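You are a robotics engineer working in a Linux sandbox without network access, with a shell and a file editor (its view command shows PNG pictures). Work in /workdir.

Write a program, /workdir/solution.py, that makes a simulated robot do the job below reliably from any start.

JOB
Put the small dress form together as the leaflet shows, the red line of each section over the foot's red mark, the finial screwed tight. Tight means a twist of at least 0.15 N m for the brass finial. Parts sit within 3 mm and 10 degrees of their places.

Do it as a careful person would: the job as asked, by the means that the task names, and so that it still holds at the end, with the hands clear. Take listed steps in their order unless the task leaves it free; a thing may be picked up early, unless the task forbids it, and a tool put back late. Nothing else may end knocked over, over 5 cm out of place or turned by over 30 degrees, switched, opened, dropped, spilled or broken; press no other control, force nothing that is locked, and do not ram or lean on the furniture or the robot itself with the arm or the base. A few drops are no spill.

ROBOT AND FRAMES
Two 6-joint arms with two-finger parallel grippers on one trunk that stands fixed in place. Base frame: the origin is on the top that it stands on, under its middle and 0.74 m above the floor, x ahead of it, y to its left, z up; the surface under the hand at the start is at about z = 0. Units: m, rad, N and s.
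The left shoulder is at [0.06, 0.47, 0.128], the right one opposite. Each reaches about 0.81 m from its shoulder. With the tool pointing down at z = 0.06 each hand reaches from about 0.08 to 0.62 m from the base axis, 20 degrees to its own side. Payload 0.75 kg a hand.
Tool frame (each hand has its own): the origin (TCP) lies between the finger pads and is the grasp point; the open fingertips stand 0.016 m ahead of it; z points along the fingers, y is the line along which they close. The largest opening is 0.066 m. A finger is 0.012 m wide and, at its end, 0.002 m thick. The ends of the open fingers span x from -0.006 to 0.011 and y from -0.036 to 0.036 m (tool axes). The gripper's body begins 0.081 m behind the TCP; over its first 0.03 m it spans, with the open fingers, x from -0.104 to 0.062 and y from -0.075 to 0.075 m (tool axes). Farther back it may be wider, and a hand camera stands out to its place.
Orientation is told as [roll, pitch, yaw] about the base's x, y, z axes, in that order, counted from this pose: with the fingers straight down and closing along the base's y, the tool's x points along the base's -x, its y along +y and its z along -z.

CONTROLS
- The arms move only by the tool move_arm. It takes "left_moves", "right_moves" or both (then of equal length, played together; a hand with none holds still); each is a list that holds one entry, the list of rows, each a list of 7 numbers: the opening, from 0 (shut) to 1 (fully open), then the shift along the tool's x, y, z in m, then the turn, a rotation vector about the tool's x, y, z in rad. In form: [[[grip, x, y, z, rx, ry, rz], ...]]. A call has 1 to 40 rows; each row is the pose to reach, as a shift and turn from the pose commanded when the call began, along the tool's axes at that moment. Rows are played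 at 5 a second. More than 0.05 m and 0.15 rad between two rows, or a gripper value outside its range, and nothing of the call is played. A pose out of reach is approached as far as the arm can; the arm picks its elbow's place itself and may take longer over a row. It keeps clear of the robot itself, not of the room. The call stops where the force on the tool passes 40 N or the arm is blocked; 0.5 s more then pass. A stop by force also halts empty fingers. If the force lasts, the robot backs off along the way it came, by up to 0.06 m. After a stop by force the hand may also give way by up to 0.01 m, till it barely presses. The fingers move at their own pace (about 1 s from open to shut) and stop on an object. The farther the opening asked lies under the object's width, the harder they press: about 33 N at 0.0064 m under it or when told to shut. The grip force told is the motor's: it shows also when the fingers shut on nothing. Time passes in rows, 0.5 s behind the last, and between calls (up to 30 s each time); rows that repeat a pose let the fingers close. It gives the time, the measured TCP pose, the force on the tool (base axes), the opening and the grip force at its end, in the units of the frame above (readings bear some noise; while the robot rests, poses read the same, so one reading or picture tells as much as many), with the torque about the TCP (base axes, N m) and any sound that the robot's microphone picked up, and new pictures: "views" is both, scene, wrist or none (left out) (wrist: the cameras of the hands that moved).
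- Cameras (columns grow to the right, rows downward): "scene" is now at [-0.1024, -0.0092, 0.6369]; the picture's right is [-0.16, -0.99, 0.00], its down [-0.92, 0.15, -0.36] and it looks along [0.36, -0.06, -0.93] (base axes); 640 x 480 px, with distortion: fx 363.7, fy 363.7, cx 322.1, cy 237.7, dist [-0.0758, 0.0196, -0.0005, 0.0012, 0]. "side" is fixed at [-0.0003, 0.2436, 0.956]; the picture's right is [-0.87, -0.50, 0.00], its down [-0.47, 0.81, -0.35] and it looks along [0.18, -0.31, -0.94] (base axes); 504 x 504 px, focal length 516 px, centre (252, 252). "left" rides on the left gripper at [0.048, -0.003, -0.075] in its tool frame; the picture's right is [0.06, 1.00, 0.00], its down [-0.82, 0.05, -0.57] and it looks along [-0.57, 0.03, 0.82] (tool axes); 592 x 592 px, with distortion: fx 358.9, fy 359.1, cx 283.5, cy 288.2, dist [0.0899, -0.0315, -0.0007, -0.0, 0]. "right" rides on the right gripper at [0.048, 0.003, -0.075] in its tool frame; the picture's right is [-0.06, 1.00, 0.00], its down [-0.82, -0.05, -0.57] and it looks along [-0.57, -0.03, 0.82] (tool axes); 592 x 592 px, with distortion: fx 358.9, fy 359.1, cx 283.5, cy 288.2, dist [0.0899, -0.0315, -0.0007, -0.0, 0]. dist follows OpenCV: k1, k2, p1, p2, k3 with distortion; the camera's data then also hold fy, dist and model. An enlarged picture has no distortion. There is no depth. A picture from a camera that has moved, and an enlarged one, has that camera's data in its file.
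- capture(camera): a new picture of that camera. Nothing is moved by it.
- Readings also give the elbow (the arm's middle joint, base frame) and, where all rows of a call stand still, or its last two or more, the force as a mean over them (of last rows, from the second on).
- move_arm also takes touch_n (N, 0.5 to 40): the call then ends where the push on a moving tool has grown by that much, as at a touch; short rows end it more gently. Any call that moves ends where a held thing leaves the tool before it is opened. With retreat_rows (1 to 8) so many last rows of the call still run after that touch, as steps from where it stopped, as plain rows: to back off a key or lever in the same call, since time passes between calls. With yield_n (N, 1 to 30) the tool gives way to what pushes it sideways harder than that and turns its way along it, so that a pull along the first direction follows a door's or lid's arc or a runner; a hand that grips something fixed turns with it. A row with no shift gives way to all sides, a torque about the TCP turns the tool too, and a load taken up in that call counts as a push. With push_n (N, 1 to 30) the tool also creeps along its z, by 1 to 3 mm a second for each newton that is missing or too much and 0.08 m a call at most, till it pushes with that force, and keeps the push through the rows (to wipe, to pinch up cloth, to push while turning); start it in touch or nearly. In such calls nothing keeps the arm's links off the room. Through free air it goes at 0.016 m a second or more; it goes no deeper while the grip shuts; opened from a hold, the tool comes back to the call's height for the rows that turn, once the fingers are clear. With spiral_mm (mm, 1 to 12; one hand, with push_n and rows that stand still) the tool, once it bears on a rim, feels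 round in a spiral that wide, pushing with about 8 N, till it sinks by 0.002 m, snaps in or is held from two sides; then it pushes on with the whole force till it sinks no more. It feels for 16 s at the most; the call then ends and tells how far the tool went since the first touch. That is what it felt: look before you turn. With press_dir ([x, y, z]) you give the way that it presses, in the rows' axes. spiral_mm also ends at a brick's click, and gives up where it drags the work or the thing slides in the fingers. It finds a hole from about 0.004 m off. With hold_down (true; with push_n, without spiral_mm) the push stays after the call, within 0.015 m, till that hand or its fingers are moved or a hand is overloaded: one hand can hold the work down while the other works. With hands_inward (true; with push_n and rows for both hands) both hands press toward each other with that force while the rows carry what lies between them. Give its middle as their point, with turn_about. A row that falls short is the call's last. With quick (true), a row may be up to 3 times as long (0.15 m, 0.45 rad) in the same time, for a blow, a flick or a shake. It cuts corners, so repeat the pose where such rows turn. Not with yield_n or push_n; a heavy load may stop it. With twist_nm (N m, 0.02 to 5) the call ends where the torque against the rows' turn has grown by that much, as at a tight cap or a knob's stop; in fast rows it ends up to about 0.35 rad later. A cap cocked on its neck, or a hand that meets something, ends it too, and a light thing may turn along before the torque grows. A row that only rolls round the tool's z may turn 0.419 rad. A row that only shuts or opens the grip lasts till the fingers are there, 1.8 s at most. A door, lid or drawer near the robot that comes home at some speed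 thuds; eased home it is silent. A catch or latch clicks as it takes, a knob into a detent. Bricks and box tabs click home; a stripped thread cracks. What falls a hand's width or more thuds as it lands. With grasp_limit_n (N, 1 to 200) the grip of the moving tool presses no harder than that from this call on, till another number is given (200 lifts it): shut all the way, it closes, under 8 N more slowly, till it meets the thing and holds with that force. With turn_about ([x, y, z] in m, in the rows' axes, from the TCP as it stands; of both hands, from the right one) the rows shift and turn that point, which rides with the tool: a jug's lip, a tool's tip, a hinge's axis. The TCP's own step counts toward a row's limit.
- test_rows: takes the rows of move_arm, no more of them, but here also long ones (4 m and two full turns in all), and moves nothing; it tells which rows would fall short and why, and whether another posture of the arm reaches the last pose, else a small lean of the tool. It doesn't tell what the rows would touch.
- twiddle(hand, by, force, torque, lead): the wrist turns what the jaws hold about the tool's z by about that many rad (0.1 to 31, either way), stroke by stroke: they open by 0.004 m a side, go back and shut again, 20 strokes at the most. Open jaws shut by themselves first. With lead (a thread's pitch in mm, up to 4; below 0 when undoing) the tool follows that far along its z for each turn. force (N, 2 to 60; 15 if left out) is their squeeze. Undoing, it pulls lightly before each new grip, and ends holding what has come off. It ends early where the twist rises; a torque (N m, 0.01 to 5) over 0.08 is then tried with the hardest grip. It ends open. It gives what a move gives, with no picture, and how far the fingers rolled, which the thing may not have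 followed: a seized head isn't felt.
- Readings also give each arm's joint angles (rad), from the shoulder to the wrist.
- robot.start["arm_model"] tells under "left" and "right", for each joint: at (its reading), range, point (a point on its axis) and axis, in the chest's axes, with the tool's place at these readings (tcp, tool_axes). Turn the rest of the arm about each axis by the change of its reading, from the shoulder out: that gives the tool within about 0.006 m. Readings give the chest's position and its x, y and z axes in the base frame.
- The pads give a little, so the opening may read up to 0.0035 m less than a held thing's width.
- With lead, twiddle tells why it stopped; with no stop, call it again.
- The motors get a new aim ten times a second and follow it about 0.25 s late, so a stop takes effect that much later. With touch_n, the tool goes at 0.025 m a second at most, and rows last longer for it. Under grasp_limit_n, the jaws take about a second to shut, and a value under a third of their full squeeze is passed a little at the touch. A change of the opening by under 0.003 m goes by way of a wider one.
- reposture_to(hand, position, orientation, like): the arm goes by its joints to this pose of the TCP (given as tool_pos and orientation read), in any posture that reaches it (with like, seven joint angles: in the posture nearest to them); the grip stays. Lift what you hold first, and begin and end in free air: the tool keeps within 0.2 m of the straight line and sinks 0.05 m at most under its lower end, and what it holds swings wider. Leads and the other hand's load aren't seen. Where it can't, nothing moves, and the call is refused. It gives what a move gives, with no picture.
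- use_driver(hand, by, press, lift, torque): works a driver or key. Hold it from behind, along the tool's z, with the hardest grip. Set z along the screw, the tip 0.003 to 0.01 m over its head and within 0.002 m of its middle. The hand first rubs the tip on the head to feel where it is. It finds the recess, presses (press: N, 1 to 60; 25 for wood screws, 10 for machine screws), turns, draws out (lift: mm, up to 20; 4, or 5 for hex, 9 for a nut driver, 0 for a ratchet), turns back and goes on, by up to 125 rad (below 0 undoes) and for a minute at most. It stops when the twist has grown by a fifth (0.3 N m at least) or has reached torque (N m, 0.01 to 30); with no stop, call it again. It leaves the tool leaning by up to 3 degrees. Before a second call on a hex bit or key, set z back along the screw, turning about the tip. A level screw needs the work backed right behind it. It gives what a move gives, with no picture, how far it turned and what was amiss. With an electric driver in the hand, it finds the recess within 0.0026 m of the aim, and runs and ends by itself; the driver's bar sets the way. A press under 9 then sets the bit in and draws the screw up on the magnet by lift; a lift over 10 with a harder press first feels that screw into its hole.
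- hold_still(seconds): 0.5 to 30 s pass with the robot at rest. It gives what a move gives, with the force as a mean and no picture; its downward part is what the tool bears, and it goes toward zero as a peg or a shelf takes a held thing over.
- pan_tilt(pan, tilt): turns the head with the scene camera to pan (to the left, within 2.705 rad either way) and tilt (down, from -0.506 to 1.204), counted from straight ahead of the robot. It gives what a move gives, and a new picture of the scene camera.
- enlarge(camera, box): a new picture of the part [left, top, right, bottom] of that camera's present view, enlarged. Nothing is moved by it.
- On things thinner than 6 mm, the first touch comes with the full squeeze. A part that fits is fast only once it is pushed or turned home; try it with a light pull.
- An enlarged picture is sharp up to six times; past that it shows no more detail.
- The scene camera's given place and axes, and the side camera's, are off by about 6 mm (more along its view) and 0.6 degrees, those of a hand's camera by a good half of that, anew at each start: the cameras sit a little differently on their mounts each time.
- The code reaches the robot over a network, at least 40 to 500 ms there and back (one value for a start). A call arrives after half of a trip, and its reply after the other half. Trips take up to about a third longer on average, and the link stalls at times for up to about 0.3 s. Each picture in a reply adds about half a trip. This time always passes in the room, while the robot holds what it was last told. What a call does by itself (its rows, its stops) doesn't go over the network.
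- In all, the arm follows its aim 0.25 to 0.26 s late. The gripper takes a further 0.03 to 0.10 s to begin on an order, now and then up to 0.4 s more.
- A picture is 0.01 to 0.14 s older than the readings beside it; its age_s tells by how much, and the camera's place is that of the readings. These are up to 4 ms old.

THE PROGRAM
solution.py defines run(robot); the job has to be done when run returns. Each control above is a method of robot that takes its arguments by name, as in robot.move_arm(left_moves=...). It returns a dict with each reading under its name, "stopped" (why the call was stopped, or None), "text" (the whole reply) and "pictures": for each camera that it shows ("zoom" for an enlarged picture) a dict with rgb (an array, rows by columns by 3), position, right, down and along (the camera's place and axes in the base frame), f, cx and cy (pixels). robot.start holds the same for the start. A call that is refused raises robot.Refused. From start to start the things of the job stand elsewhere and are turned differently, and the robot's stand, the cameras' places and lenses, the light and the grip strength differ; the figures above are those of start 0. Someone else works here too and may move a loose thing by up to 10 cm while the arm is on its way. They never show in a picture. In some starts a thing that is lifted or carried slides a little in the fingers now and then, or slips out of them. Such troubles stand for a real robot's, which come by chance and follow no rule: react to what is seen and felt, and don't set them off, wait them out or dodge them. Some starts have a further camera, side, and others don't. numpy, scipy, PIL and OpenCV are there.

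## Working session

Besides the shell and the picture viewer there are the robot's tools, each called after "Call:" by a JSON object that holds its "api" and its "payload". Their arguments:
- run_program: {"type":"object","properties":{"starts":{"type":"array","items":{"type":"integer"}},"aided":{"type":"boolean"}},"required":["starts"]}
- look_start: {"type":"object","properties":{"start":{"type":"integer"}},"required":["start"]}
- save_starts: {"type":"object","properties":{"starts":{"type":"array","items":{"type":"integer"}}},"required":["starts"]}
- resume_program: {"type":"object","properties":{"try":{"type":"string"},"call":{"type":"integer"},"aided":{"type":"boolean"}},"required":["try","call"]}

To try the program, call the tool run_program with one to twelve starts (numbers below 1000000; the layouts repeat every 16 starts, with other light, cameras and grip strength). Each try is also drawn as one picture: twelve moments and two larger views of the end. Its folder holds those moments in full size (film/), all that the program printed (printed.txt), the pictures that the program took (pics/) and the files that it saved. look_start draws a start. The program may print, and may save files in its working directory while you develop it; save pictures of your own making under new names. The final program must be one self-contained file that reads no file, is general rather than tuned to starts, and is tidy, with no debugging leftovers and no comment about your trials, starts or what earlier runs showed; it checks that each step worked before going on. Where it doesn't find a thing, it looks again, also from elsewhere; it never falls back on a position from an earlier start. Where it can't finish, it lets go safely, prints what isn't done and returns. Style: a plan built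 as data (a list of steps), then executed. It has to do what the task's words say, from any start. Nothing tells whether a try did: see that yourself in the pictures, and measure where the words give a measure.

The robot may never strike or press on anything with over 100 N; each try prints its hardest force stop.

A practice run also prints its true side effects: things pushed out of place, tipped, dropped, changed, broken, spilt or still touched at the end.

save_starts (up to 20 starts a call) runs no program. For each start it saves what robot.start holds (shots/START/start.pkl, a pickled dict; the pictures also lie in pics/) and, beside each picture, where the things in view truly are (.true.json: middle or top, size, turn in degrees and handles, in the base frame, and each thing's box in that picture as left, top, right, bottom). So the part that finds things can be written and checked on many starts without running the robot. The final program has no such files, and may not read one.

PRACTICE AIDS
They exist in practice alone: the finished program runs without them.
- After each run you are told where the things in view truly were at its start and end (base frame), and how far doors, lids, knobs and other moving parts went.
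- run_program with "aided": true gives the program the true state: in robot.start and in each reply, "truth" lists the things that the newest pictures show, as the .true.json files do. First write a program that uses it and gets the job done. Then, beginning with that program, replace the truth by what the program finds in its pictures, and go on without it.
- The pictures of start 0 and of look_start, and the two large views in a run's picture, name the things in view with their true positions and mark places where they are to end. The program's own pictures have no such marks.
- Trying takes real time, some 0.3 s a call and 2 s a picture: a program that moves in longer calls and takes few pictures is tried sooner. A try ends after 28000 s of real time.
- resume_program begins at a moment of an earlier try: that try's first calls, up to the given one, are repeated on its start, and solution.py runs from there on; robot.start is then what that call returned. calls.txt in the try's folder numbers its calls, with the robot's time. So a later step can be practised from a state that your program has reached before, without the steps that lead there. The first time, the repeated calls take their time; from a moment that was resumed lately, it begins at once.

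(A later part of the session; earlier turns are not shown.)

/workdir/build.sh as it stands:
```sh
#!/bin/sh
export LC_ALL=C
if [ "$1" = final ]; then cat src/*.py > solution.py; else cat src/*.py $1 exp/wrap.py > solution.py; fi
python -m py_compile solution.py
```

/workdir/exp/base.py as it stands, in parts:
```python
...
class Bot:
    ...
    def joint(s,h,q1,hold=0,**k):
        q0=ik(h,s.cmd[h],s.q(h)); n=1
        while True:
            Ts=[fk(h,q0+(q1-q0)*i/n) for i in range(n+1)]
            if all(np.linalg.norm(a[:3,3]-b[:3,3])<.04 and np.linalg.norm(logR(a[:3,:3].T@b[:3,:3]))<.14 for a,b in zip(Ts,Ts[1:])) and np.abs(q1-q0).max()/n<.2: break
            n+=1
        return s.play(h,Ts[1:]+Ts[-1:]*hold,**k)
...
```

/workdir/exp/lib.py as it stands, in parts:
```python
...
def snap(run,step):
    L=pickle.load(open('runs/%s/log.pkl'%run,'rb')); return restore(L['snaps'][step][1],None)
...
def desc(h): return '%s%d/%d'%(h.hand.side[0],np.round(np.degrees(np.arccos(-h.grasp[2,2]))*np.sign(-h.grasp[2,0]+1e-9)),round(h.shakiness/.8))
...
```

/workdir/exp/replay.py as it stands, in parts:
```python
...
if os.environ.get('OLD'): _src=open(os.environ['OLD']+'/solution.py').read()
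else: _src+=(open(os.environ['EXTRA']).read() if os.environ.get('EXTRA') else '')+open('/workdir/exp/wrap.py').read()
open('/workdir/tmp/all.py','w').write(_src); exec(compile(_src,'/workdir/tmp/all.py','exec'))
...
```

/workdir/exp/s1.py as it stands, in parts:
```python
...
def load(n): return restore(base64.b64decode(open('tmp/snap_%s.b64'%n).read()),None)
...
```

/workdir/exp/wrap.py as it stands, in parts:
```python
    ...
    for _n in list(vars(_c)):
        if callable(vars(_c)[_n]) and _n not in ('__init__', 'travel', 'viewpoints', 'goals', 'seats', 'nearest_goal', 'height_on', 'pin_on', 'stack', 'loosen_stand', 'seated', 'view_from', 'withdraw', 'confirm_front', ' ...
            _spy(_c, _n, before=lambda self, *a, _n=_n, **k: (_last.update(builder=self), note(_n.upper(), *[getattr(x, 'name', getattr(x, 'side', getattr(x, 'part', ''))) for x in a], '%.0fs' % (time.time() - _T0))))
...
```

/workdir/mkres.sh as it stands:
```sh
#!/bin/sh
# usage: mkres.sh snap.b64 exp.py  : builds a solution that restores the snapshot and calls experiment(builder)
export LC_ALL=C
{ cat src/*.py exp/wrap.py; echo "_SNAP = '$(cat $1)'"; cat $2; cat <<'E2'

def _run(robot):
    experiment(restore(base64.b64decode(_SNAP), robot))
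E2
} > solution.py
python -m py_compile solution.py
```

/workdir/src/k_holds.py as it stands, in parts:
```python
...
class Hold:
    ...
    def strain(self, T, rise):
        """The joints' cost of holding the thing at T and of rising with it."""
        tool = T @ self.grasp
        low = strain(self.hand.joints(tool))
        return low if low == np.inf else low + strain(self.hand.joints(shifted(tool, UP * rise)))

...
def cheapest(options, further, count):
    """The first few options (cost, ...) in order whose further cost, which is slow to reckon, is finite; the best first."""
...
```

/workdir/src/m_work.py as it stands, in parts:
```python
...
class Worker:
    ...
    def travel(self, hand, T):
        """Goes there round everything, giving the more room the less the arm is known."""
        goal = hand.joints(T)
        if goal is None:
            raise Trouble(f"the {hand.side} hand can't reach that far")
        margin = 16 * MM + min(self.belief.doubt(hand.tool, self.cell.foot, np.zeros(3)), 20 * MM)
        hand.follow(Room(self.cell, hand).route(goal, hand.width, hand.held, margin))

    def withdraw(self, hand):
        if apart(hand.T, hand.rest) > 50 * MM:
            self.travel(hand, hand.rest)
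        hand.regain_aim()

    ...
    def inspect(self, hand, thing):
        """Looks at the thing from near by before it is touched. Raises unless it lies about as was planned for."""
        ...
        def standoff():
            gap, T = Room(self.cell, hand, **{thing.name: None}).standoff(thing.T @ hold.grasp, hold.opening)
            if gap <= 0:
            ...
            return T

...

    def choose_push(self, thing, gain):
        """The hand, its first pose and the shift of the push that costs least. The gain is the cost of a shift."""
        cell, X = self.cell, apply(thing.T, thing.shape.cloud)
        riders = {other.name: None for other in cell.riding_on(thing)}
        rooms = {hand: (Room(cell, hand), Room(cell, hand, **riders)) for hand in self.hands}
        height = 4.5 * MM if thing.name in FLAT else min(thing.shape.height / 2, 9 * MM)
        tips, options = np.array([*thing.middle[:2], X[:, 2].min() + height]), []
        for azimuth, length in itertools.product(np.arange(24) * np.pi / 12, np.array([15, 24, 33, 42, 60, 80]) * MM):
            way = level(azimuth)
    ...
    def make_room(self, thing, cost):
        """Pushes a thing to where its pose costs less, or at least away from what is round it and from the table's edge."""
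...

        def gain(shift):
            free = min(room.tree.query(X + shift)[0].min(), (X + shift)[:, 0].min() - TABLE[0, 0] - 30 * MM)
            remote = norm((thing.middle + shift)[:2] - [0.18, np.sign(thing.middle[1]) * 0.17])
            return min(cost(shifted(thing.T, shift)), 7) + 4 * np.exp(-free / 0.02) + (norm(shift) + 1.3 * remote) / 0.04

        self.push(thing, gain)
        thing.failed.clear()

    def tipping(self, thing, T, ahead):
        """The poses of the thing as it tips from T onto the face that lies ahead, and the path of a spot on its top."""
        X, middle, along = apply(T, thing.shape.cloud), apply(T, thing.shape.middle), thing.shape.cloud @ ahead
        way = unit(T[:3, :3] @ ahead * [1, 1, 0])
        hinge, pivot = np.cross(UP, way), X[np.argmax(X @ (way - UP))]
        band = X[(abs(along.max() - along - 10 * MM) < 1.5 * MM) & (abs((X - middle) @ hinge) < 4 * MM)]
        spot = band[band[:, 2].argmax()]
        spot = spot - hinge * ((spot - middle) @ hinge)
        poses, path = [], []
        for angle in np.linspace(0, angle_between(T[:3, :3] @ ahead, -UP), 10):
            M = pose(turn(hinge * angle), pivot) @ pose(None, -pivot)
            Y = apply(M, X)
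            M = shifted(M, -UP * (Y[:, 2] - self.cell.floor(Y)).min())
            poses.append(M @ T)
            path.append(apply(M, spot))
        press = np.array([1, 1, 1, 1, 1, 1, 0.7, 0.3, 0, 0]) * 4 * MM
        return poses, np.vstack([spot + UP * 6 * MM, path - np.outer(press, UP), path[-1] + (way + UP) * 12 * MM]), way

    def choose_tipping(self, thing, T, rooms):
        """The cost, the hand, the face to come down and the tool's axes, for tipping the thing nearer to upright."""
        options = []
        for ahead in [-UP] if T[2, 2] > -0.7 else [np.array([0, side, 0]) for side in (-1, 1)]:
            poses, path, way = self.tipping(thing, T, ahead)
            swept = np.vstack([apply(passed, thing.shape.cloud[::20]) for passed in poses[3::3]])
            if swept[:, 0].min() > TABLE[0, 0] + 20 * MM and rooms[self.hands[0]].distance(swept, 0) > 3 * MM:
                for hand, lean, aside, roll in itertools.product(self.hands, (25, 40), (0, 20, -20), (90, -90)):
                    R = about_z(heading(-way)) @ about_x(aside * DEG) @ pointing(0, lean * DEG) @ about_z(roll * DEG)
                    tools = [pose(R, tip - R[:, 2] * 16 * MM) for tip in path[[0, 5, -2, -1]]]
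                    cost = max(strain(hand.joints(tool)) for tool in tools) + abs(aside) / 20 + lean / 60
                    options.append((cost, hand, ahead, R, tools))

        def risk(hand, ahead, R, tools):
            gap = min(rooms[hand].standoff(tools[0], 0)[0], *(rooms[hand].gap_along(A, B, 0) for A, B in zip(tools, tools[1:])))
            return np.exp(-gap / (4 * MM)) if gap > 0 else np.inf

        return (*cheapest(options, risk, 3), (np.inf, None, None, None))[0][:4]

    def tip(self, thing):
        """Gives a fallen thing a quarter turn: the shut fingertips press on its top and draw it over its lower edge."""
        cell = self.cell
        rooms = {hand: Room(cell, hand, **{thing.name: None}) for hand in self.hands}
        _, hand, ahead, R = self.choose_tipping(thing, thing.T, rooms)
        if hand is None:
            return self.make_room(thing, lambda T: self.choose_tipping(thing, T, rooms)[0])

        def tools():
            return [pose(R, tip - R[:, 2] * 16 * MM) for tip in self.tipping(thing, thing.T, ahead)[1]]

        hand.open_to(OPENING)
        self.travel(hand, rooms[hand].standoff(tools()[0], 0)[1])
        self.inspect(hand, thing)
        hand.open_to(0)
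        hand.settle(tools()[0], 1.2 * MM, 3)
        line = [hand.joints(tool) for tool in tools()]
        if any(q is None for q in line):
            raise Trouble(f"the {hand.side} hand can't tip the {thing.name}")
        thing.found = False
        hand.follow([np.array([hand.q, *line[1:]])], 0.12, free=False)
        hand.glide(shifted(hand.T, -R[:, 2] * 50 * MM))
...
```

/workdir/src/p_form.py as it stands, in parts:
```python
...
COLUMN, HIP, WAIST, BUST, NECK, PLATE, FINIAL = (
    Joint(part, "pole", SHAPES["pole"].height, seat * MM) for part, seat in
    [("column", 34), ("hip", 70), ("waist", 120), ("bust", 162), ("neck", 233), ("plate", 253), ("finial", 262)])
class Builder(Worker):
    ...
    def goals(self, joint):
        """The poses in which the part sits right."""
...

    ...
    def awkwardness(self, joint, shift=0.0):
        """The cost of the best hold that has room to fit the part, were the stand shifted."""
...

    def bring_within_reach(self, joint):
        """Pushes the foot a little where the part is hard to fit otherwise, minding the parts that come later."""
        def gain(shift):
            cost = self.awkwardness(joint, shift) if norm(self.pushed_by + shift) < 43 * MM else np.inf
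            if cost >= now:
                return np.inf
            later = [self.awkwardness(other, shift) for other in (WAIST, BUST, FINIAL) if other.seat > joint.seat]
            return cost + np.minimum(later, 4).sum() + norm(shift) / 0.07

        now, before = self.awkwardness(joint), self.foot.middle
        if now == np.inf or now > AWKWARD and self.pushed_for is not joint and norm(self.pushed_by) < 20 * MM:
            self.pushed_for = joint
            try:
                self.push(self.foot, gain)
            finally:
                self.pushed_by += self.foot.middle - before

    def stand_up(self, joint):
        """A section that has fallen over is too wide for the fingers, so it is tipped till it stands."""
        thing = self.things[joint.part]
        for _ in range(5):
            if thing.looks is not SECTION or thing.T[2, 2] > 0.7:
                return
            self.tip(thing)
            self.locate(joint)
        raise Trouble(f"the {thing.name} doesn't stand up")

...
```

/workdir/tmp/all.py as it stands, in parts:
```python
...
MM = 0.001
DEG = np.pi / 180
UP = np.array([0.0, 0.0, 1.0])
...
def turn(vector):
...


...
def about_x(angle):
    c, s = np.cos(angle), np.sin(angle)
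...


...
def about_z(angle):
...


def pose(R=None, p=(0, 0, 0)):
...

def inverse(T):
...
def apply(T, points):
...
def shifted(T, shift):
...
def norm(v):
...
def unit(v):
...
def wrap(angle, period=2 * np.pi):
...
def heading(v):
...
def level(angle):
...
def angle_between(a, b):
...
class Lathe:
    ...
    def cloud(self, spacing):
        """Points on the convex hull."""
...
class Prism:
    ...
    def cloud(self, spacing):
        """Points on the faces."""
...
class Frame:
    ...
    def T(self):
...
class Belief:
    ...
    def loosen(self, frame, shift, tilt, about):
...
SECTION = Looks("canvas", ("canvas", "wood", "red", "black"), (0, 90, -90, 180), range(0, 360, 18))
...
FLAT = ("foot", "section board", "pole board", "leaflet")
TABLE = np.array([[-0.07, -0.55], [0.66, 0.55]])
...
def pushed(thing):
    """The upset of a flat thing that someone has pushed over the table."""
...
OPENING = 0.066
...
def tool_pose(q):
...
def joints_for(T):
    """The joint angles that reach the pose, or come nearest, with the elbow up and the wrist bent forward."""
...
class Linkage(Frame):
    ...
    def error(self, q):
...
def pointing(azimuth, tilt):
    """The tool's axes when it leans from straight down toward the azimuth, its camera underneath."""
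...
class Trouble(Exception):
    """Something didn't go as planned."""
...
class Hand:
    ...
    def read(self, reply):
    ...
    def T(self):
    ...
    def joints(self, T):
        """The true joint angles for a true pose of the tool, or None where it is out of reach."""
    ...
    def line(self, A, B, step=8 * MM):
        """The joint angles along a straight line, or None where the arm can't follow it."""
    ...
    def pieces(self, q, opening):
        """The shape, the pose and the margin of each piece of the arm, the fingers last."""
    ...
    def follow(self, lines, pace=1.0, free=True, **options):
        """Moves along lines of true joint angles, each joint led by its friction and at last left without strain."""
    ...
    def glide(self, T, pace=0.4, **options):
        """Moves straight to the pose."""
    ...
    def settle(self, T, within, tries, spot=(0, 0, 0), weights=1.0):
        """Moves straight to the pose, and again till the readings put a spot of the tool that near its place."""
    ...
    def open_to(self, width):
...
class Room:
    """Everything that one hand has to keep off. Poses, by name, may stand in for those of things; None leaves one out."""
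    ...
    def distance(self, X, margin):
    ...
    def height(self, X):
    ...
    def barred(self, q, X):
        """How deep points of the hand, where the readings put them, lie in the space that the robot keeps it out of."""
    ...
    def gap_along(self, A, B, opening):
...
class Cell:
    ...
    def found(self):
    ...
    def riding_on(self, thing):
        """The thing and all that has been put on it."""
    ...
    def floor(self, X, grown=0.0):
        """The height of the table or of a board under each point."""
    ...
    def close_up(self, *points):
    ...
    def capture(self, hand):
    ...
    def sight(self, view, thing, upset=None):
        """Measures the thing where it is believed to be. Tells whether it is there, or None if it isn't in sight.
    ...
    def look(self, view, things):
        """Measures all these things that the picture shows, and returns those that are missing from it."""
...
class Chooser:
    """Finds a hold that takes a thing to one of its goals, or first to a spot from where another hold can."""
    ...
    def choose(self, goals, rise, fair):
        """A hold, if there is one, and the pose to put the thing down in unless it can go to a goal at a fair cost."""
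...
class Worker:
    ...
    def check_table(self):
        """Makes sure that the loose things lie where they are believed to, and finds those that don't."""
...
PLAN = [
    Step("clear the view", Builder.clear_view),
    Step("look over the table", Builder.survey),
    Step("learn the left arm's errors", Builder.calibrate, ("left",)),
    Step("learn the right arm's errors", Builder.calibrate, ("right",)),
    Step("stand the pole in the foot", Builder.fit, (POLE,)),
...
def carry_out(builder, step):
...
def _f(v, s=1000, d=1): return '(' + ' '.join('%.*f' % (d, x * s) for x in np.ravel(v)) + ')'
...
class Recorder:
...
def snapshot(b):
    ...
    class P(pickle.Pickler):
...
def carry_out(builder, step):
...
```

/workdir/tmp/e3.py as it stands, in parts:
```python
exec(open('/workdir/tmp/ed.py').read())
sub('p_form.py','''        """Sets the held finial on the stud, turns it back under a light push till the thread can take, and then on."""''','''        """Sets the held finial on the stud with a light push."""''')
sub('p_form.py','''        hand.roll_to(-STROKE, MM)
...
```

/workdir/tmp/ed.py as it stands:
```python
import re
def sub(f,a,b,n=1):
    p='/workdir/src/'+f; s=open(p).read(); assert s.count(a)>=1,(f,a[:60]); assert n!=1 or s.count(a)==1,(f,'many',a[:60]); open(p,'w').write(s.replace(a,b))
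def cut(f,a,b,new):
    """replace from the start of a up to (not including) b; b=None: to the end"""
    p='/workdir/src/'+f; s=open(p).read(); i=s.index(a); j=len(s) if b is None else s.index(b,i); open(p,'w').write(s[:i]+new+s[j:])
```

```bash
cd /workdir && export LC_ALL=C OMP_NUM_THREADS=1 && cp -r src old/src_ctx7 && cat > tmp/e1.py <<'E'
exec(open('/workdir/tmp/ed.py').read())
s=open('/workdir/src/m_work.py').read()
i=s.index('    def tipping(self')
s=s[:i]+'''    def choose_tipping(self, thing, T, rooms):
        """The cost, the hand, the face to come down and the tool's roll, for tipping the thing nearer to upright."""
        options = []
        for ahead in [-UP] if T[2, 2] > -0.7 else [np.array([0, side, 0]) for side in (-1, 1)]:
            tipping = Tipping(self.cell, thing, T, ahead)
            swept = np.vstack([apply(tipping.tipped(angle * DEG), thing.shape.cloud[::20]) for angle in (30, 60, 90)])
            if swept[:, 0].min() > TABLE[0, 0] + 20 * MM and rooms[self.hands[0]].distance(swept, 0) > 3 * MM:
                for hand, roll in itertools.product(self.hands, (1, -1)):
                    tools = [shifted(tool, UP * 3 * MM) for tool in tipping.tools(roll)]
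                    options.append((max(strain(hand.joints(tool)) for tool in tools), hand, ahead, roll, tools))

        def risk(hand, ahead, roll, tools):
            gap = min(rooms[hand].standoff(tools[0], OPENING)[0], rooms[hand].standoff(tools[-1], OPENING)[0],
                      *(rooms[hand].gap_along(A, B, OPENING) for A, B in zip(tools, tools[1:])))
            return np.exp(-gap / (4 * MM)) if gap > 0 else np.inf

        return (*cheapest(options, risk, 3), (np.inf, None, None, None))[0][:4]

    def tip(self, thing):
        """Gives a fallen thing a quarter turn over its lower edge, or first pushes it to where that can be done."""
        rooms = {hand: Room(self.cell, hand, **{thing.name: None}) for hand in self.hands}
        _, hand, ahead, roll = self.choose_tipping(thing, thing.T, rooms)
        if hand is None:
            return self.make_room(thing, lambda T: self.choose_tipping(thing, T, rooms)[0])
        hand.open_to(OPENING)
        self.travel(hand, rooms[hand].standoff(Tipping(self.cell, thing, thing.T, ahead).tools(roll)[0], OPENING)[1])
        self.inspect(hand, thing)
        tipping = Tipping(self.cell, thing, thing.T, ahead)
        tools = tipping.tools(roll)
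        lines = [hand.line(A, B) for A, B in zip(tools, tools[1:])]
        if any(line is None for line in lines):
            raise Trouble(f"the {hand.side} hand can't tip the {thing.name}")
        hand.settle(tools[0], MM, 4)
        thing.found = False
        if tipping.pinched:
            hand.open_to(0)
        hand.follow([np.vstack(lines)], 0.25, free=False)
        hand.open_to(OPENING)
        hand.glide(shifted(hand.T, -hand.T[:3, 2] * 55 * MM))
        self.withdraw(hand)
'''
open('/workdir/src/m_work.py','w').write(s)
open('/workdir/src/k_holds.py','a').write('''

class Tipping:
    """A fallen thing's quarter turn from T onto the face that lies ahead.

    One that fits between the fingers is pinched and rolled over. A longer one is scooped up by its overhanging end.
    """

    def __init__(self, cell, thing, T, ahead):
        self.cell, self.T, self.X, self.middle = cell, T, apply(T, thing.shape.cloud), apply(T, thing.shape.middle)
        self.ahead = T[:3, :3] @ ahead
        self.way = unit(self.ahead * [1, 1, 0])
        self.hinge = np.cross(UP, self.way)
        self.below = np.cross(self.hinge, self.ahead)
        self.pinched = np.ptp(self.X @ self.ahead) < OPENING - 6 * MM

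    def tipped(self, angle):
        """The thing's pose when it has got so far from level."""
        pivot = self.X[np.argmax(self.X @ (self.way - UP))]
        M = pose(turn(self.hinge * (angle + np.arcsin(self.ahead[2]))), pivot) @ pose(None, -pivot)
        X = apply(M, self.X)
        return shifted(M, -UP * (X[:, 2] - self.cell.floor(X)).min()) @ self.T

    def tools(self, roll):
        """The tool's poses on the way."""
        def tool(forward, tips):
            return pose(np.c_[self.hinge * roll, np.cross(forward, self.hinge * roll), forward], tips - forward * 16 * MM)

        def carried(T, angle):
            return self.tipped(angle * DEG) @ inverse(self.T) @ T

        along, low = (self.X - self.middle) @ self.ahead, (self.X - self.middle) @ self.below
        if self.pinched:
            grip = tool(self.below, self.middle + self.below * (low.min() + 24 * MM))
            return [grip] + [carried(grip, angle) for angle in (20, 40, 58)]
        slant = turn(self.hinge * 28 * DEG) @ self.way
        pad = np.cross(self.hinge, slant)
        edge = self.X[np.argmax(self.X @ (-self.way - UP))]
        edge = edge - self.hinge * ((edge - self.middle) @ self.hinge)
        edge[2] = max(edge[2] - 4.5 * MM, self.cell.floor(edge[None])[0] + MM)
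        tools = [tool(slant, edge + self.way * ahead * MM - pad * OPENING / 2) for ahead in (-6, 10)]
        for angle, depth, slack in ((15, 10, 0), (30, 10, 0), (48, 14, 0), (62, 42, 3), (75, 42, 5), (88, 42, 5)):
            reach = along.min() + depth * MM
            under = self.middle + self.ahead * reach + self.below * (low[along < reach].max() + slack * MM)
            forward = turn(self.hinge * max(28 - angle, 0) * DEG) @ self.ahead
            tools.append(carried(tool(forward, under - np.cross(self.hinge, forward) * OPENING / 2), angle))
        return tools
''')
E
python tmp/e1.py && ./build.sh && cat > exp/p3.py <<'E'
exec(open("exp/lib.py").read())
b=snap('020_start53',8); t=b.things['bust']; T=t.T
rooms={h:Room(b.cell,h,bust=None) for h in b.hands}
tp=Tipping(b.cell,t,T,-UP); print(_f(tp.below,1,2),tp.pinched)
for tool in tp.tools(1): print(_f(apply(tool,[0,.033,.016]),d=0),_f(apply(tool,[0,-.033,.016]),d=0),_f(tool[:3,2],1,2),np.linalg.det(tool).round(3),['%.2f'%strain(h.joints(tool)) for h in b.hands])
print(b.choose_tipping(t,T,rooms))
open('tmp/s53_8.b64','w').write(base64.b64encode(snapshot(b)).decode())
E
python exp/p3.py
```

```text
(0.01 0.03 -1.00) False
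(200 126 72) (212 155 14) (-0.34 -0.81 -0.47) 1.0 ['0.04', 'inf']
(194 111 72) (206 140 14) (-0.34 -0.81 -0.47) 1.0 ['0.04', 'inf']
(193 109 81) (205 137 23) (-0.34 -0.81 -0.47) 1.0 ['0.05', 'inf']
(189 100 92) (202 131 35) (-0.34 -0.80 -0.50) 1.0 ['0.07', 'inf']
(177 72 89) (196 117 44) (-0.26 -0.62 -0.74) 1.0 ['inf', 'inf']
(167 47 54) (189 100 23) (-0.18 -0.43 -0.88) 1.0 ['0.93', 'inf']
(163 38 43) (188 97 26) (-0.10 -0.24 -0.97) 1.0 ['0.06', 'inf']
(160 30 31) (185 91 29) (-0.01 -0.03 -1.00) 1.0 ['0.02', '0.10']
(inf, None, None, None)
```

```bash
cd /workdir && export LC_ALL=C OMP_NUM_THREADS=1 && cat > exp/p3.py <<'E'
exec(open("exp/lib.py").read())
b=snap('020_start53',8); t=b.things['bust']; T=t.T
rooms={h:Room(b.cell,h,bust=None) for h in b.hands}
tp=Tipping(b.cell,t,T,-UP); h=b.hands[0]
for roll in (1,-1):
  tools=[shifted(x,UP*.003) for x in tp.tools(roll)]
  for A,B in zip(tools,tools[1:]+tools[-1:]): print(_f(joints_for(inverse(h.shoulder.T)@A),1,2),'%.0f'%(1000*rooms[h].gap_along(A,B,OPENING)))
E
python exp/p3.py
```

```text
(-0.62 0.21 2.42 -1.50 1.04 -2.16) 12
(-0.68 0.21 2.40 -1.54 1.01 -2.17) 12
(-0.69 0.19 2.40 -1.53 1.01 -2.21) 21
(-0.73 0.14 2.38 -1.49 0.96 -2.31) -1000
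(-0.94 0.05 2.22 -1.03 0.73 -2.92) -1000
(-1.10 0.15 2.08 -0.60 0.67 2.87) 23
(-1.21 0.22 1.92 -0.24 0.83 2.48) -5
(-1.30 0.34 1.73 -0.02 1.05 2.25) -5
(-0.62 0.21 2.42 -1.50 1.04 0.98) 12
(-0.68 0.21 2.40 -1.54 1.01 0.98) 12
(-0.69 0.19 2.40 -1.53 1.01 0.93) 21
(-0.73 0.14 2.38 -1.49 0.96 0.83) 36
(-0.94 0.05 2.22 -1.03 0.73 0.22) 38
(-1.10 0.15 2.08 -0.60 0.67 -0.27) 23
(-1.21 0.22 1.92 -0.24 0.83 -0.66) -5
(-1.30 0.34 1.73 -0.02 1.05 -0.89) -5
```

```bash
cd /workdir && export LC_ALL=C OMP_NUM_THREADS=1 && python - <<'E'
exec(open('/workdir/tmp/ed.py').read())
sub('k_holds.py',"turn(self.hinge * max(28 - angle, 0) * DEG)","turn(self.hinge * (np.clip(angle, 28, 55) - angle) * DEG)")
E
./build.sh && python exp/p3.py | tail -8 && cat > exp/x_tip.py <<'E'
def experiment(b):
    t=b.things['bust']
    b.tip(t)
    b.check_table()
    print(_f(t.middle), angle_between(t.T[:3,2],UP)/DEG)
E
./mkres.sh tmp/s53_8.b64 exp/x_tip.py
```

```text
(-0.62 0.21 2.42 -1.50 1.04 0.98) 12
(-0.68 0.21 2.40 -1.54 1.01 0.98) 12
(-0.69 0.19 2.40 -1.53 1.01 0.93) 21
(-0.73 0.14 2.38 -1.49 0.96 0.83) 36
(-0.94 0.05 2.22 -1.03 0.73 0.22) 38
(-1.04 0.13 2.15 -0.85 0.65 -0.00) 38
(-1.05 0.13 2.13 -0.84 0.65 -0.02) 38
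(-1.07 0.14 2.12 -0.82 0.65 -0.05) 38
```

Call:
{"api": "resume_program", "payload": {"try": "020_start53", "call": 194, "aided": true}}

```text
start 53: the program ran to its end; ended at 485 s after 0 calls; force stops 0; side effects: none; picture: runs/024_start53/film.png
truly, at the start (base frame, m): iron foot middle [0.139, -0.035, 0.02], turned 104.0 degrees; square pole middle [0.195, -0.315, 0.028], turned 84.0 degrees; wooden column middle [0.175, -0.216, 0.026], turned -84.0 degrees; hip section middle [0.288, 0.21, 0.033], turned -113.0 degrees; waist section middle [0.05, 0.207, 0.029], turned -132.0 degrees; bust section middle [0.19, 0.118, 0.035], turned -23.0 degrees; neck piece middle [0.25, -0.106, 0.01], turned 94.0 degrees; neck plate middle [-0.002, 0.343, 0.005], turned 77.0 degrees; brass finial middle [0.108, 0.118, 0.023], turned 95.0 degrees; pole board middle [0.203, -0.255, 0.011], turned -96.0 degrees; dress form leaflet middle [0.554, -0.198, 0.133], turned -92.0 degrees; section board middle [0.164, 0.206, 0.004], turned -94.0 degrees; yellow t-shirt middle [0.372, -0.494, 0.009], its own corners (two of the hem, then the upper outer ends) [[0.438, -0.373, 0.002], [0.431, -0.375, 0.016], [0.509, -0.475, 0.009], [0.518, -0.485, 0.01]], the middle of its top edge [0.276, -0.397, 0.023], 32% lying open; pink scarf middle [0.395, 0.458, 0.018], its own corners [[0.434, 0.433, 0.001], [0.495, 0.54, 0.001], [0.3, 0.551, 0.001], [0.266, 0.391, 0.001]], 37% lying open
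truly, at the end (base frame, m): iron foot middle [0.139, -0.035, 0.02], turned 104.0 degrees; square pole middle [0.139, -0.035, 0.146], turned -166.0 degrees; wooden column middle [0.14, -0.035, 0.062], turned 104.0 degrees; hip section middle [0.137, -0.035, 0.105], turned 104.0 degrees; waist section middle [0.14, -0.035, 0.151], turned 104.0 degrees; bust section middle [0.19, 0.118, 0.035], turned -23.0 degrees; neck piece middle [0.25, -0.106, 0.01], turned 94.0 degrees; neck plate middle [-0.002, 0.343, 0.005], turned 77.0 degrees; brass finial middle [0.108, 0.118, 0.023], turned 95.0 degrees; pink scarf middle [0.395, 0.458, 0.018], its own corners [[0.434, 0.433, 0.001], [0.495, 0.54, 0.001], [0.3, 0.551, 0.001], [0.266, 0.391, 0.001]], 37% lying open; yellow t-shirt middle [0.372, -0.494, 0.009], its own corners (two of the hem, then the upper outer ends) [[0.438, -0.373, 0.002], [0.431, -0.375, 0.016], [0.509, -0.475, 0.009], [0.518, -0.485, 0.01]], the middle of its top edge [0.276, -0.397, 0.023], 32% lying open; pole board middle [0.203, -0.255, 0.011], turned -96.0 degrees; dress form leaflet middle [0.554, -0.198, 0.133], turned -92.0 degrees; section board middle [0.164, 0.206, 0.004], turned -94.0 degrees
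EXC ValueError('non-tuple names in Numpy dtype unpickling')
calls 0 real 365s cpu 2s troubles 0
```

```bash
cd /workdir && export LC_ALL=C OMP_NUM_THREADS=1 && cat > exp/blob.py <<'E'
import pickle,base64,sys
L=pickle.load(open('runs/%s/log.pkl'%sys.argv[1],'rb')); n,blob=L['snaps'][int(sys.argv[2])]
open('tmp/blob.b64','w').write(base64.b64encode(blob).decode()); print('call',n)
E
python exp/blob.py 020_start53 8 && ./mkres.sh tmp/blob.b64 exp/x_tip.py
```

```text
call 194
```

Call:
{"api": "resume_program", "payload": {"try": "020_start53", "call": 194, "aided": true}}

```text
start 53: the program ran to its end; ended at 517 s after 18 calls; force stops 0; side effects: none; picture: runs/025_start53/film.png
truly, at the start (base frame, m): iron foot middle [0.139, -0.035, 0.02], turned 104.0 degrees; square pole middle [0.195, -0.315, 0.028], turned 84.0 degrees; wooden column middle [0.175, -0.216, 0.026], turned -84.0 degrees; hip section middle [0.288, 0.21, 0.033], turned -113.0 degrees; waist section middle [0.05, 0.207, 0.029], turned -132.0 degrees; bust section middle [0.19, 0.118, 0.035], turned -23.0 degrees; neck piece middle [0.25, -0.106, 0.01], turned 94.0 degrees; neck plate middle [-0.002, 0.343, 0.005], turned 77.0 degrees; brass finial middle [0.108, 0.118, 0.023], turned 95.0 degrees; pole board middle [0.203, -0.255, 0.011], turned -96.0 degrees; dress form leaflet middle [0.554, -0.198, 0.133], turned -92.0 degrees; section board middle [0.164, 0.206, 0.004], turned -94.0 degrees; yellow t-shirt middle [0.372, -0.494, 0.009], its own corners (two of the hem, then the upper outer ends) [[0.438, -0.373, 0.002], [0.431, -0.375, 0.016], [0.509, -0.475, 0.009], [0.518, -0.485, 0.01]], the middle of its top edge [0.276, -0.397, 0.023], 32%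 lying open; pink scarf middle [0.395, 0.458, 0.018], its own corners [[0.434, 0.433, 0.001], [0.495, 0.54, 0.001], [0.3, 0.551, 0.001], [0.266, 0.391, 0.001]], 37% lying open
truly, at the end (base frame, m): iron foot middle [0.139, -0.035, 0.02], turned 104.0 degrees; square pole middle [0.139, -0.035, 0.146], turned -166.0 degrees; wooden column middle [0.14, -0.035, 0.062], turned 104.0 degrees; hip section middle [0.137, -0.035, 0.105], turned 104.0 degrees; waist section middle [0.14, -0.035, 0.151], turned 104.0 degrees; bust section middle [0.165, 0.057, 0.036], turned -22.0 degrees; neck piece middle [0.25, -0.106, 0.01], turned 94.0 degrees; neck plate middle [-0.002, 0.343, 0.005], turned 77.0 degrees; brass finial middle [0.108, 0.118, 0.023], turned 95.0 degrees; pink scarf middle [0.395, 0.458, 0.018], its own corners [[0.434, 0.433, 0.001], [0.495, 0.54, 0.001], [0.3, 0.551, 0.001], [0.266, 0.391, 0.001]], 37% lying open; yellow t-shirt middle [0.372, -0.494, 0.009], its own corners (two of the hem, then the upper outer ends) [[0.438, -0.373, 0.002], [0.431, -0.375, 0.016], [0.509, -0.475, 0.009], [0.518, -0.485, 0.01]], the middle of its top edge [0.276, -0.397, 0.023], 32% lying open; pole board middle [0.203, -0.255, 0.011], turned -96.0 degrees; dress form leaflet middle [0.554, -0.198, 0.133], turned -92.0 degrees; section board middle [0.164, 0.206, 0.004], turned -94.0 degrees
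(170.4 54.3 35.5) 0.004602318058779127
calls 18 real 42s cpu 6s troubles 0
```

```bash
cd /workdir && export LC_ALL=C OMP_NUM_THREADS=1 && ./build.sh && cat > exp/p1.py <<'E'
exec(open("exp/lib.py").read())
for name,step,tilts in (('bust',8,[-89,-100,114]),('waist',7,[-90,90,180])):
  b=snap('020_start53',step); t=b.things[name]; rng=np.random.default_rng(0); out=[]
  rooms={h:Room(b.cell,h,**{name:None}) for h in b.hands}; t0=time.time()
  for k in range(90):
    yaw=rng.uniform(0,6.3); tl=rng.choice(tilts)
    R=about_z(yaw)@about_x(tl*DEG); T=pose(R,np.r_[rng.uniform(0,.35),rng.uniform(-.2,.33),0]-R@t.shape.middle)
    X=apply(T,t.shape.cloud); T=shifted(T,-UP*(X[:,2]-b.cell.floor(X)).min()); X=apply(T,t.shape.cloud)
    if rooms[b.hands[0]].distance(X,0)<.002: continue
    c,h,a,_=b.choose_tipping(t,T,rooms); out.append('%s@%d%s'%(_f(apply(T,t.shape.middle)[:2],d=0),heading(-T[:3,2])/DEG,h.side[0] if h else 'X'))
  print(name,sum(o[-1]!='X' for o in out),len(out),time.time()-t0); print(*[o for o in out if o[-1]=='X'])
E
python exp/p1.py
```

```text
bust 20 64 4.9859089851379395
(14 -191)@139X (327 232)@173X (300 -182)@-89X (302 87)@-6X (227 126)@-45X (241 6)@-22X (253 78)@-41X (311 295)@21X (218 -155)@-8X (81 -172)@-107X (69 -152)@-123X (128 -144)@-109X (154 306)@-42X (161 202)@-90X (185 216)@-90X (249 294)@59X (52 315)@-104X (323 -59)@19X (265 72)@169X (23 246)@-114X (151 312)@-65X (336 -4)@136X (318 -177)@56X (28 146)@41X (330 -133)@-171X (64 266)@24X (301 -69)@0X (184 77)@-61X (344 103)@-57X (211 310)@-19X (175 194)@-63X (22 185)@153X (138 263)@-58X (268 285)@80X (26 -163)@135X (69 228)@118X (64 310)@86X (320 -165)@-52X (30 175)@46X (142 -200)@105X (344 247)@164X (246 -44)@41X (43 295)@62X (288 275)@156X
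waist 24 69 4.352213144302368
(14 -191)@-40X (319 122)@-156X (300 -182)@90X (302 87)@-6X (349 320)@-131X (253 78)@138X (137 272)@-55X (218 -155)@171X (81 -172)@-107X (128 -144)@-109X (161 202)@89X (185 216)@-90X (249 294)@59X (302 320)@79X (52 315)@-104X (323 -59)@19X (265 72)@169X (23 246)@-114X (151 312)@114X (194 229)@121X (145 234)@-67X (336 -4)@136X (318 -177)@-123X (290 -195)@26X (28 146)@-138X (330 -133)@-171X (342 211)@65X (121 327)@-131X (301 -69)@0X (344 103)@-57X (211 310)@160X (175 194)@116X (22 185)@153X (138 263)@121X (268 285)@-99X (26 -163)@135X (111 177)@-26X (276 -151)@-103X (69 228)@-61X (64 310)@-93X (142 -200)@-74X (298 -126)@178X (344 247)@164X (343 316)@-116X (43 295)@62X
```

```bash
cd /workdir && export LC_ALL=C OMP_NUM_THREADS=1 && cat > exp/p4.py <<'E'
exec(open("exp/lib.py").read())
for run in ('020_start61','019_start61','016_start45'):
  try: b=snap(run,10)
  except Exception as e: print(run,e); continue
  t=b.things['plate']; ch=Chooser(b.cell,t); h=b.hands[0]; room=ch.rooms[h]
  print(run,_f(t.middle),'shoulder',_f(h.shoulder.T[:3,3]))
  rows=[]
  for hold in ch.holds:
    if hold.strain(t.T,.04)<np.inf:
        r=ch.rooms[hold.hand]; q=hold.hand.joints(t.T@hold.grasp); P=hold.hand.pieces(q,hold.opening)
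        ds=[min(r.distance(apply(T,s.cloud),m),r.height(apply(T,s.cloud))-m+(.0013 if k>3 else 0)) for k,(s,T,m) in enumerate(P)]
        bar=r.barred(q,np.vstack([apply(T,s.cloud) for s,T,m in P[3:]]))
        rows.append((min(min(ds),-bar),desc(hold),heading((t.T@hold.grasp)[:3,2])/DEG,_f(np.minimum(ds,.099),d=0),bar*1000,_f((h.base@tool_pose(q-h.linkage.error(q)))[:3,3]-(t.T@hold.grasp)[:3,3],d=0)))
  for r in sorted(rows,reverse=True)[:6]: print('%.1f %s az %.0f %s bar %.1f %s'%(r[0]*1000,*r[1:]))
E
python exp/p4.py
```

```text
020_start61 (53.0 348.1 4.5) shoulder (58.3 472.6 129.2)
-0.9 l-45/2 az 96 (99 99 58 -1 1 1) bar -0.4 (8 4 5)
-2.0 l-30/2 az 96 (99 99 99 22 1 1) bar 2.0 (8 5 3)
-2.3 l-45/1 az 96 (99 99 58 -1 1 1) bar 2.3 (8 4 5)
-3.1 l-45/2 az 81 (99 99 66 -1 1 1) bar 3.1 (9 2 5)
-3.5 l-15/2 az 96 (99 99 99 9 2 0) bar 3.5 (7 5 1)
-4.0 l-30/1 az 96 (99 99 99 21 1 1) bar 4.0 (8 5 3)
019_start61 (53.0 348.0 4.5) shoulder (58.1 472.6 129.4)
-0.7 l-45/2 az 97 (99 99 58 -1 1 1) bar 0.0 (8 4 5)
-2.5 l-30/2 az 97 (99 99 99 21 1 1) bar 2.5 (8 5 3)
-2.8 l-45/1 az 97 (99 99 58 -1 1 1) bar 2.8 (8 4 5)
-3.2 l-45/2 az 82 (99 99 99 -1 1 1) bar 3.2 (9 2 5)
-3.8 l-15/2 az 97 (99 99 99 8 2 -0) bar 3.8 (8 6 1)
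-4.5 l-30/1 az 97 (99 99 99 20 1 1) bar 4.5 (8 5 3)
016_start45 (47.5 348.3 4.5) shoulder (53.0 472.9 129.4)
-0.5 l-45/2 az 96 (99 99 99 -0 1 1) bar -0.7 (14 4 4)
-1.7 l-30/2 az 96 (99 99 99 22 1 1) bar 1.7 (13 5 3)
-2.1 l-45/1 az 96 (99 99 99 -0 1 1) bar 2.1 (14 4 4)
-3.1 l-15/2 az 96 (99 99 99 9 2 -0) bar 3.1 (13 5 1)
-3.6 l-30/1 az 96 (99 99 99 21 1 1) bar 3.6 (13 5 3)
-3.7 l-45/2 az 81 (99 99 99 -0 1 1) bar 3.7 (15 2 5)
```

```bash
cd /workdir && export LC_ALL=C OMP_NUM_THREADS=1 && cat > tmp/e1.py <<'E'
exec(open('/workdir/tmp/ed.py').read())
cut('m_work.py','    def choose_push(self','    def choose_tipping(self','''    def choose_push(self, thing, pushes):
        """The hand, its first pose and the shift for the cheapest push. Each is a cost, a point on its line and a shift."""
        cell, X = self.cell, apply(thing.T, thing.shape.cloud)
        riders = {other.name: None for other in cell.riding_on(thing)}
        rooms = {hand: (Room(cell, hand), Room(cell, hand, **riders)) for hand in self.hands}
        height = X[:, 2].min() + (4.5 * MM if thing.name in FLAT else min(thing.shape.height / 2, 9 * MM))
        leans = list(itertools.product((45, 25), (0, 20, -20, 45, -45))) + [(25, 85), (25, -85), (0, 0)] * (np.ptp(X[:, 2]) < 0.02)
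        options = []
        for cost, point, shift in pushes:
            tips, way = np.array([*point[:2], height]), unit(shift)
            behind = np.max((tips - X[norm(np.cross(X - tips, way)) < 6 * MM]) @ way, initial=0)
            for hand, (tilt, aside), roll in itertools.product(self.hands, leans, (-90, 90)):
                R = pointing(heading(way) + aside * DEG, tilt * DEG) @ about_z(roll * DEG)
                first = pose(R, tips - way * (behind + 8 * MM) - R[:, 2] * 16 * MM)
                strains = strain(hand.joints(first)) + strain(hand.joints(shifted(first, shift + way * 8 * MM)))
                options.append((cost + strains + (abs(aside) + 45 - tilt) / 40, hand, first, shift))

        def risk(hand, first, shift):
            gap = rooms[hand][0].standoff(first, 0)[0]
            if gap > 0:
                gap = min(gap, rooms[hand][1].gap_along(first, shifted(first, shift + unit(shift) * 8 * MM), 0))
            return np.exp(-gap / (4 * MM)) if gap > 0 else np.inf

        options = cheapest(options, risk, 8)
        if not options:
            raise Trouble(f"the {thing.name} can't be pushed to a better place")
        return options[0][1:]

    def shifts(self, thing):
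        """The shifts over the table that are open to the thing."""
        cell, X = self.cell, apply(thing.T, thing.shape.cloud[::len(thing.shape.cloud) // 300 + 1])
        room = Room(cell, self.hands[0], **{other.name: None for other in cell.riding_on(thing)})
        least = min(5 * MM, room.distance(X, 0) - MM)
        for azimuth, length in itertools.product(np.arange(24) * 15 * DEG, np.array([15, 24, 33, 42, 60, 80]) * MM):
            shift = level(azimuth) * length
            swept = np.vstack([X + shift * share for share in (0.25, 0.5, 0.75, 1)])
            inside = swept[:, 0].min() > TABLE[0, 0] + 25 * MM and (cell.floor(swept, 2 * MM) < swept[:, 2] + 2 * MM).all()
            if inside and room.distance(swept, 0) > least and room.distance(X + shift, 0) > 5 * MM:
                yield shift

    def push(self, thing, pushes):
        """Pushes the thing over the table with the shut fingertips, and measures it afresh."""
        cell = self.cell
        hand, first, shift = self.choose_push(thing, pushes)
        first, way = inverse(thing.T) @ first, unit(shift)
        hand.open_to(0)
        self.travel(hand, Room(cell, hand).standoff(thing.T @ first, 0)[1])
        if thing in cell.look(cell.capture(hand), cell.found()):
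            raise Trouble(f"the {thing.name} isn't where it was")
        hand.settle(thing.T @ first, 1.2 * MM, 3, weights=[0.5, 0.5, 1])
        last = shifted(thing.T @ first, shift + way * 8 * MM)
        hand.glide(last, 0.15, free=False)
        hand.glide(shifted(last, way * np.clip((last - hand.T)[:3, 3] @ way, 0, 10 * MM)), 0.15, free=False)
        thing.local = shifted(thing.local, shift - way * ((last - hand.T)[:3, 3] @ way))
        self.belief.loosen(thing, np.array([5, 5, 0.1]) * MM, np.array([0.1, 0.1, 5]) * DEG, pose(None, thing.middle))
        hand.glide(shifted(hand.T, -hand.T[:3, 2] * 40 * MM - way * 5 * MM))
        if thing is cell.foot:
            cell.look(cell.capture(hand), cell.riding_on(thing))
        self.withdraw(hand)
        hand.open_to(OPENING)
        if thing is cell.foot:
            view = cell.close_up(*(other.middle for other in cell.riding_on(thing)))
            cell.sight(view, thing, pushed(thing))
            cell.look(view, cell.found())
        else:
            thing.found = False

    def make_room(self, thing, cost):
        """Pushes a thing to where its pose costs less, or at least away from what is round it and from the table's edge."""
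        room, X = Room(self.cell, self.hands[0], **{thing.name: None}), apply(thing.T, thing.shape.cloud[::40])

        def price(shift):
            free = min(room.tree.query(X + shift)[0].min(), (X + shift)[:, 0].min() - TABLE[0, 0] - 30 * MM)
            remote = norm((thing.middle + shift)[:2] - [0.2, np.sign(thing.middle[1]) * 0.19])
            return min(cost(shifted(thing.T, shift)), 7) + 3 * np.exp(-free / 0.02) + (norm(shift) + 1.3 * remote) / 0.06

        self.push(thing, [(price(shift), thing.middle, shift) for shift in self.shifts(thing)])
        thing.failed.clear()

    def spin(self, thing, angle):
        """Turns a lying thing by roughly this angle, with a push beside its middle."""
        X, pushes = apply(thing.T, thing.shape.cloud) - thing.middle, []
        for azimuth in heading(thing.T[:3, 2]) + np.arange(4) * np.pi / 2:
            aside = level(azimuth - np.sign(angle) * np.pi / 2)
            length = np.clip(0.45 * abs(angle) / DEG, 10, 32) * MM
            pushes.append((0, thing.middle + aside * 0.55 * (X @ aside).max(), level(azimuth) * length))
        self.push(thing, pushes)

''')
sub('m_work.py','''    def tip(self, thing):
        """Gives a fallen thing a quarter turn over its lower edge, or first pushes it to where that can be done."""
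        rooms = {hand: Room(self.cell, hand, **{thing.name: None}) for hand in self.hands}
        _, hand, ahead, roll = self.choose_tipping(thing, thing.T, rooms)
        if hand is None:
            return self.make_room(thing, lambda T: self.choose_tipping(thing, T, rooms)[0])
        hand.open_to(OPENING)
        self.travel(hand, rooms[hand].standoff(Tipping(self.cell, thing, thing.T, ahead).tools(roll)[0], OPENING)[1])
''','''    def help_up(self, thing):
        """Tips a fallen thing nearer to upright, or else turns or pushes it to where that can be done."""
        rooms = {hand: Room(self.cell, hand, **{thing.name: None}) for hand in self.hands}

        def cost(T, angle):
            middle = apply(T, thing.shape.middle)
            return self.choose_tipping(thing, pose(about_z(angle), middle) @ shifted(T, -middle), rooms)[0]

        _, hand, ahead, roll = self.choose_tipping(thing, thing.T, rooms)
        if hand:
            return self.tip(hand, thing, ahead, roll)
        angles = wrap(np.arange(18) * 20 * DEG)
        usable = np.array([cost(thing.T, angle) < np.inf for angle in angles])
        if usable.any():
            with suppress(Trouble):
                narrow = np.sum([~np.roll(usable, k) for k in (-1, 1)], 0)
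                return self.spin(thing, angles[usable][np.argmin((abs(angles) + narrow)[usable])])
        self.make_room(thing, lambda T: min(cost(T, k * np.pi / 2) + abs(k) for k in (0, 1, -1, 2)))

    def tip(self, hand, thing, ahead, roll):
        """Gives a fallen thing a quarter turn over its lower edge."""
        first = Tipping(self.cell, thing, thing.T, ahead).tools(roll)[0]
        hand.open_to(OPENING)
        self.travel(hand, Room(self.cell, hand, **{thing.name: None}).standoff(shifted(first, UP * 3 * MM), OPENING)[1])
''')
sub('p_form.py','''        for _ in range(5):
            if thing.looks is not SECTION or thing.T[2, 2] > 0.7:
                return
            self.tip(thing)''','''        for _ in range(6):
            if thing.looks is not SECTION or thing.T[2, 2] > 0.7:
                return
            self.help_up(thing)''')
sub('p_form.py','''        def gain(shift):
            cost = self.awkwardness(joint, shift) if norm(self.pushed_by + shift) < 43 * MM else np.inf
            if cost >= now:
                return np.inf
            later = [self.awkwardness(other, shift) for other in (WAIST, BUST, FINIAL) if other.seat > joint.seat]
            return cost + np.minimum(later, 4).sum() + norm(shift) / 0.07

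''','''        def pushes():
            for shift in self.shifts(self.foot):
                cost = self.awkwardness(joint, shift) if norm(self.pushed_by + shift) < 43 * MM else np.inf
                if cost < now:
                    later = [self.awkwardness(other, shift) for other in (WAIST, BUST, FINIAL) if other.seat > joint.seat]
                    yield cost + np.minimum(later, 4).sum() + norm(shift) / 0.07, before, shift

''')
sub('p_form.py','self.push(self.foot, gain)','self.push(self.foot, pushes())')
s=open('/workdir/exp/wrap.py').read().replace("'tipping', 'choose_tipping'","'shifts', 'choose_tipping'"); open('/workdir/exp/wrap.py','w').write(s)
E
python tmp/e1.py && ./build.sh && cat > exp/p4.py <<'E'
exec(open("exp/lib.py").read())
b=snap('020_start61',10); t=b.things['plate']; t0=time.time()
def push(t,p):
    hand,first,shift=b.choose_push(t,p); print(hand.side,_f(first[:3,3]),_f(first[:3,2],1,2),_f(shift)); t.local=shifted(t.local,shift)
b.push=push
b.make_room(t,Chooser(b.cell,t).cost_of_taking); print(time.time()-t0)
h,s=Chooser(b.cell,t).choose(b.goals(PLATE),PLATE.rise,3.5); print(h and desc(h),s)
E
python exp/p4.py
```

```text
Traceback (most recent call last):
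  File "/workdir/exp/p4.py", line 6, in <module>
    b.make_room(t,Chooser(b.cell,t).cost_of_taking); print(time.time()-t0)
    ~~~~~~~~~~~^^^^^^^^^^^^^^^^^^^^^^^^^^^^^^^^^^^^
  File "/workdir/tmp/all.py", line 2468, in g
    r = f(*a, **k)
  File "/workdir/tmp/all.py", line 1975, in make_room
    self.push(thing, [(price(shift), thing.middle, shift) for shift in self.shifts(thing)])
    ~~~~~~~~~^^^^^^^^^^^^^^^^^^^^^^^^^^^^^^^^^^^^^^^^^^^^^^^^^^^^^^^^^^^^^^^^^^^^^^^^^^^^^^
  File "/workdir/exp/p4.py", line 4, in push
    hand,first,shift=b.choose_push(t,p); print(hand.side,_f(first[:3,3]),_f(first[:3,2],1,2),_f(shift)); t.local=shifted(t.local,shift)
                     ~~~~~~~~~~~~~^^^^^
  File "/workdir/tmp/all.py", line 2468, in g
    r = f(*a, **k)
  File "/workdir/tmp/all.py", line 2468, in g
    r = f(*a, **k)
  File "/workdir/tmp/all.py", line 1905, in choose_push
    leans = list(itertools.product((45, 25), (0, 20, -20, 45, -45))) + [(25, 85), (25, -85), (0, 0)] * (np.ptp(X[:, 2]) < 0.02)
                                                                       ~~~~~~~~~~~~~~~~~~~~~~~~~~~~~~^~~~~~~~~~~~~~~~~~~~~~~~~~
TypeError: can't multiply sequence by non-int of type 'numpy.bool'
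```

```bash
cd /workdir && export LC_ALL=C OMP_NUM_THREADS=1 && python - <<'E'
exec(open('/workdir/tmp/ed.py').read())
sub('m_work.py','''        leans = list(itertools.product((45, 25), (0, 20, -20, 45, -45))) + [(25, 85), (25, -85), (0, 0)] * (np.ptp(X[:, 2]) < 0.02)
        options = []
''','''        leans, options = list(itertools.product((45, 25), (0, 20, -20, 45, -45))), []
        if np.ptp(X[:, 2]) < 25 * MM:
            leans += [(0, 0), *itertools.product((45, 25), (85, -85))]
''')
E
./build.sh; python exp/p4.py
```

```text
left (21.1 340.1 15.7) (0.50 0.50 -0.71) (80.0 0.0 0.0)
4.343063116073608
l-30/0 None
```

```bash
cd /workdir && export LC_ALL=C OMP_NUM_THREADS=1 && cat > exp/x_rest.py <<'E'
def experiment(b):
    for s in PLAN[STEP:]:
        if not carry_out(b,s): break
E
python exp/blob.py 020_start61 10 && sed 's/STEP/10/' exp/x_rest.py > tmp/x.py && ./mkres.sh tmp/blob.b64 tmp/x.py
```

```text
call 281
```

Call:
{"api": "resume_program", "payload": {"try": "020_start61", "call": 281, "aided": true}}

```text
start 61: the program ran to its end; ended at 1258 s after 186 calls; force stops 0; side effects: none; picture: runs/026_start61/film.png
truly, at the start (base frame, m): iron foot middle [0.142, -0.014, 0.02], turned 26.0 degrees; square pole middle [0.202, -0.316, 0.028], turned 100.0 degrees; wooden column middle [0.334, -0.108, 0.018], turned 44.0 degrees; hip section middle [0.192, 0.313, 0.033], turned 5.0 degrees; waist section middle [0.104, 0.119, 0.028], turned 89.0 degrees; bust section middle [0.3, 0.065, 0.036], turned -110.0 degrees; neck piece middle [0.126, -0.228, 0.018], turned -91.0 degrees; neck plate middle [0.048, 0.348, 0.005], turned 96.0 degrees; brass finial middle [0.226, 0.094, 0.015], turned 169.0 degrees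; dress form leaflet middle [0.48, -0.084, 0.133], turned -93.0 degrees; pole board middle [0.193, -0.257, 0.011], turned -80.0 degrees; section board middle [0.158, 0.22, 0.004], turned -90.0 degrees; yellow t-shirt middle [0.372, -0.494, 0.009], its own corners (two of the hem, then the upper outer ends) [[0.438, -0.373, 0.002], [0.431, -0.375, 0.016], [0.509, -0.475, 0.009], [0.518, -0.485, 0.01]], the middle of its top edge [0.276, -0.397, 0.023], 32% lying open; pink scarf middle [0.395, 0.458, 0.018], its own corners [[0.434, 0.433, 0.001], [0.495, 0.54, 0.001], [0.3, 0.551, 0.001], [0.266, 0.391, 0.001]], 37% lying open
truly, at the end (base frame, m): iron foot middle [0.118, -0.028, 0.02], turned 22.0 degrees; square pole middle [0.118, -0.028, 0.146], turned -157.0 degrees; wooden column middle [0.118, -0.029, 0.062], turned -158.0 degrees; hip section middle [0.117, -0.028, 0.105], turned 22.0 degrees; waist section middle [0.118, -0.029, 0.151], turned 24.0 degrees; bust section middle [0.12, -0.032, 0.207], turned 23.0 degrees; neck piece middle [0.118, -0.028, 0.252], turned -68.0 degrees; neck plate middle [0.118, -0.028, 0.267], turned -69.0 degrees; brass finial middle [0.118, -0.028, 0.286], turned -43.0 degrees; pink scarf middle [0.395, 0.458, 0.018], its own corners [[0.434, 0.433, 0.001], [0.495, 0.54, 0.001], [0.3, 0.551, 0.001], [0.266, 0.391, 0.001]], 37% lying open; yellow t-shirt middle [0.372, -0.494, 0.009], its own corners (two of the hem, then the upper outer ends) [[0.438, -0.373, 0.002], [0.431, -0.375, 0.016], [0.509, -0.475, 0.009], [0.518, -0.485, 0.01]], the middle of its top edge [0.276, -0.397, 0.023], 32% lying open; pole board middle [0.193, -0.257, 0.011], turned -80.0 degrees; section board middle [0.158, 0.22, 0.004], turned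 -90.0 degrees
calls 186 real 1499s cpu 80s troubles 0
```

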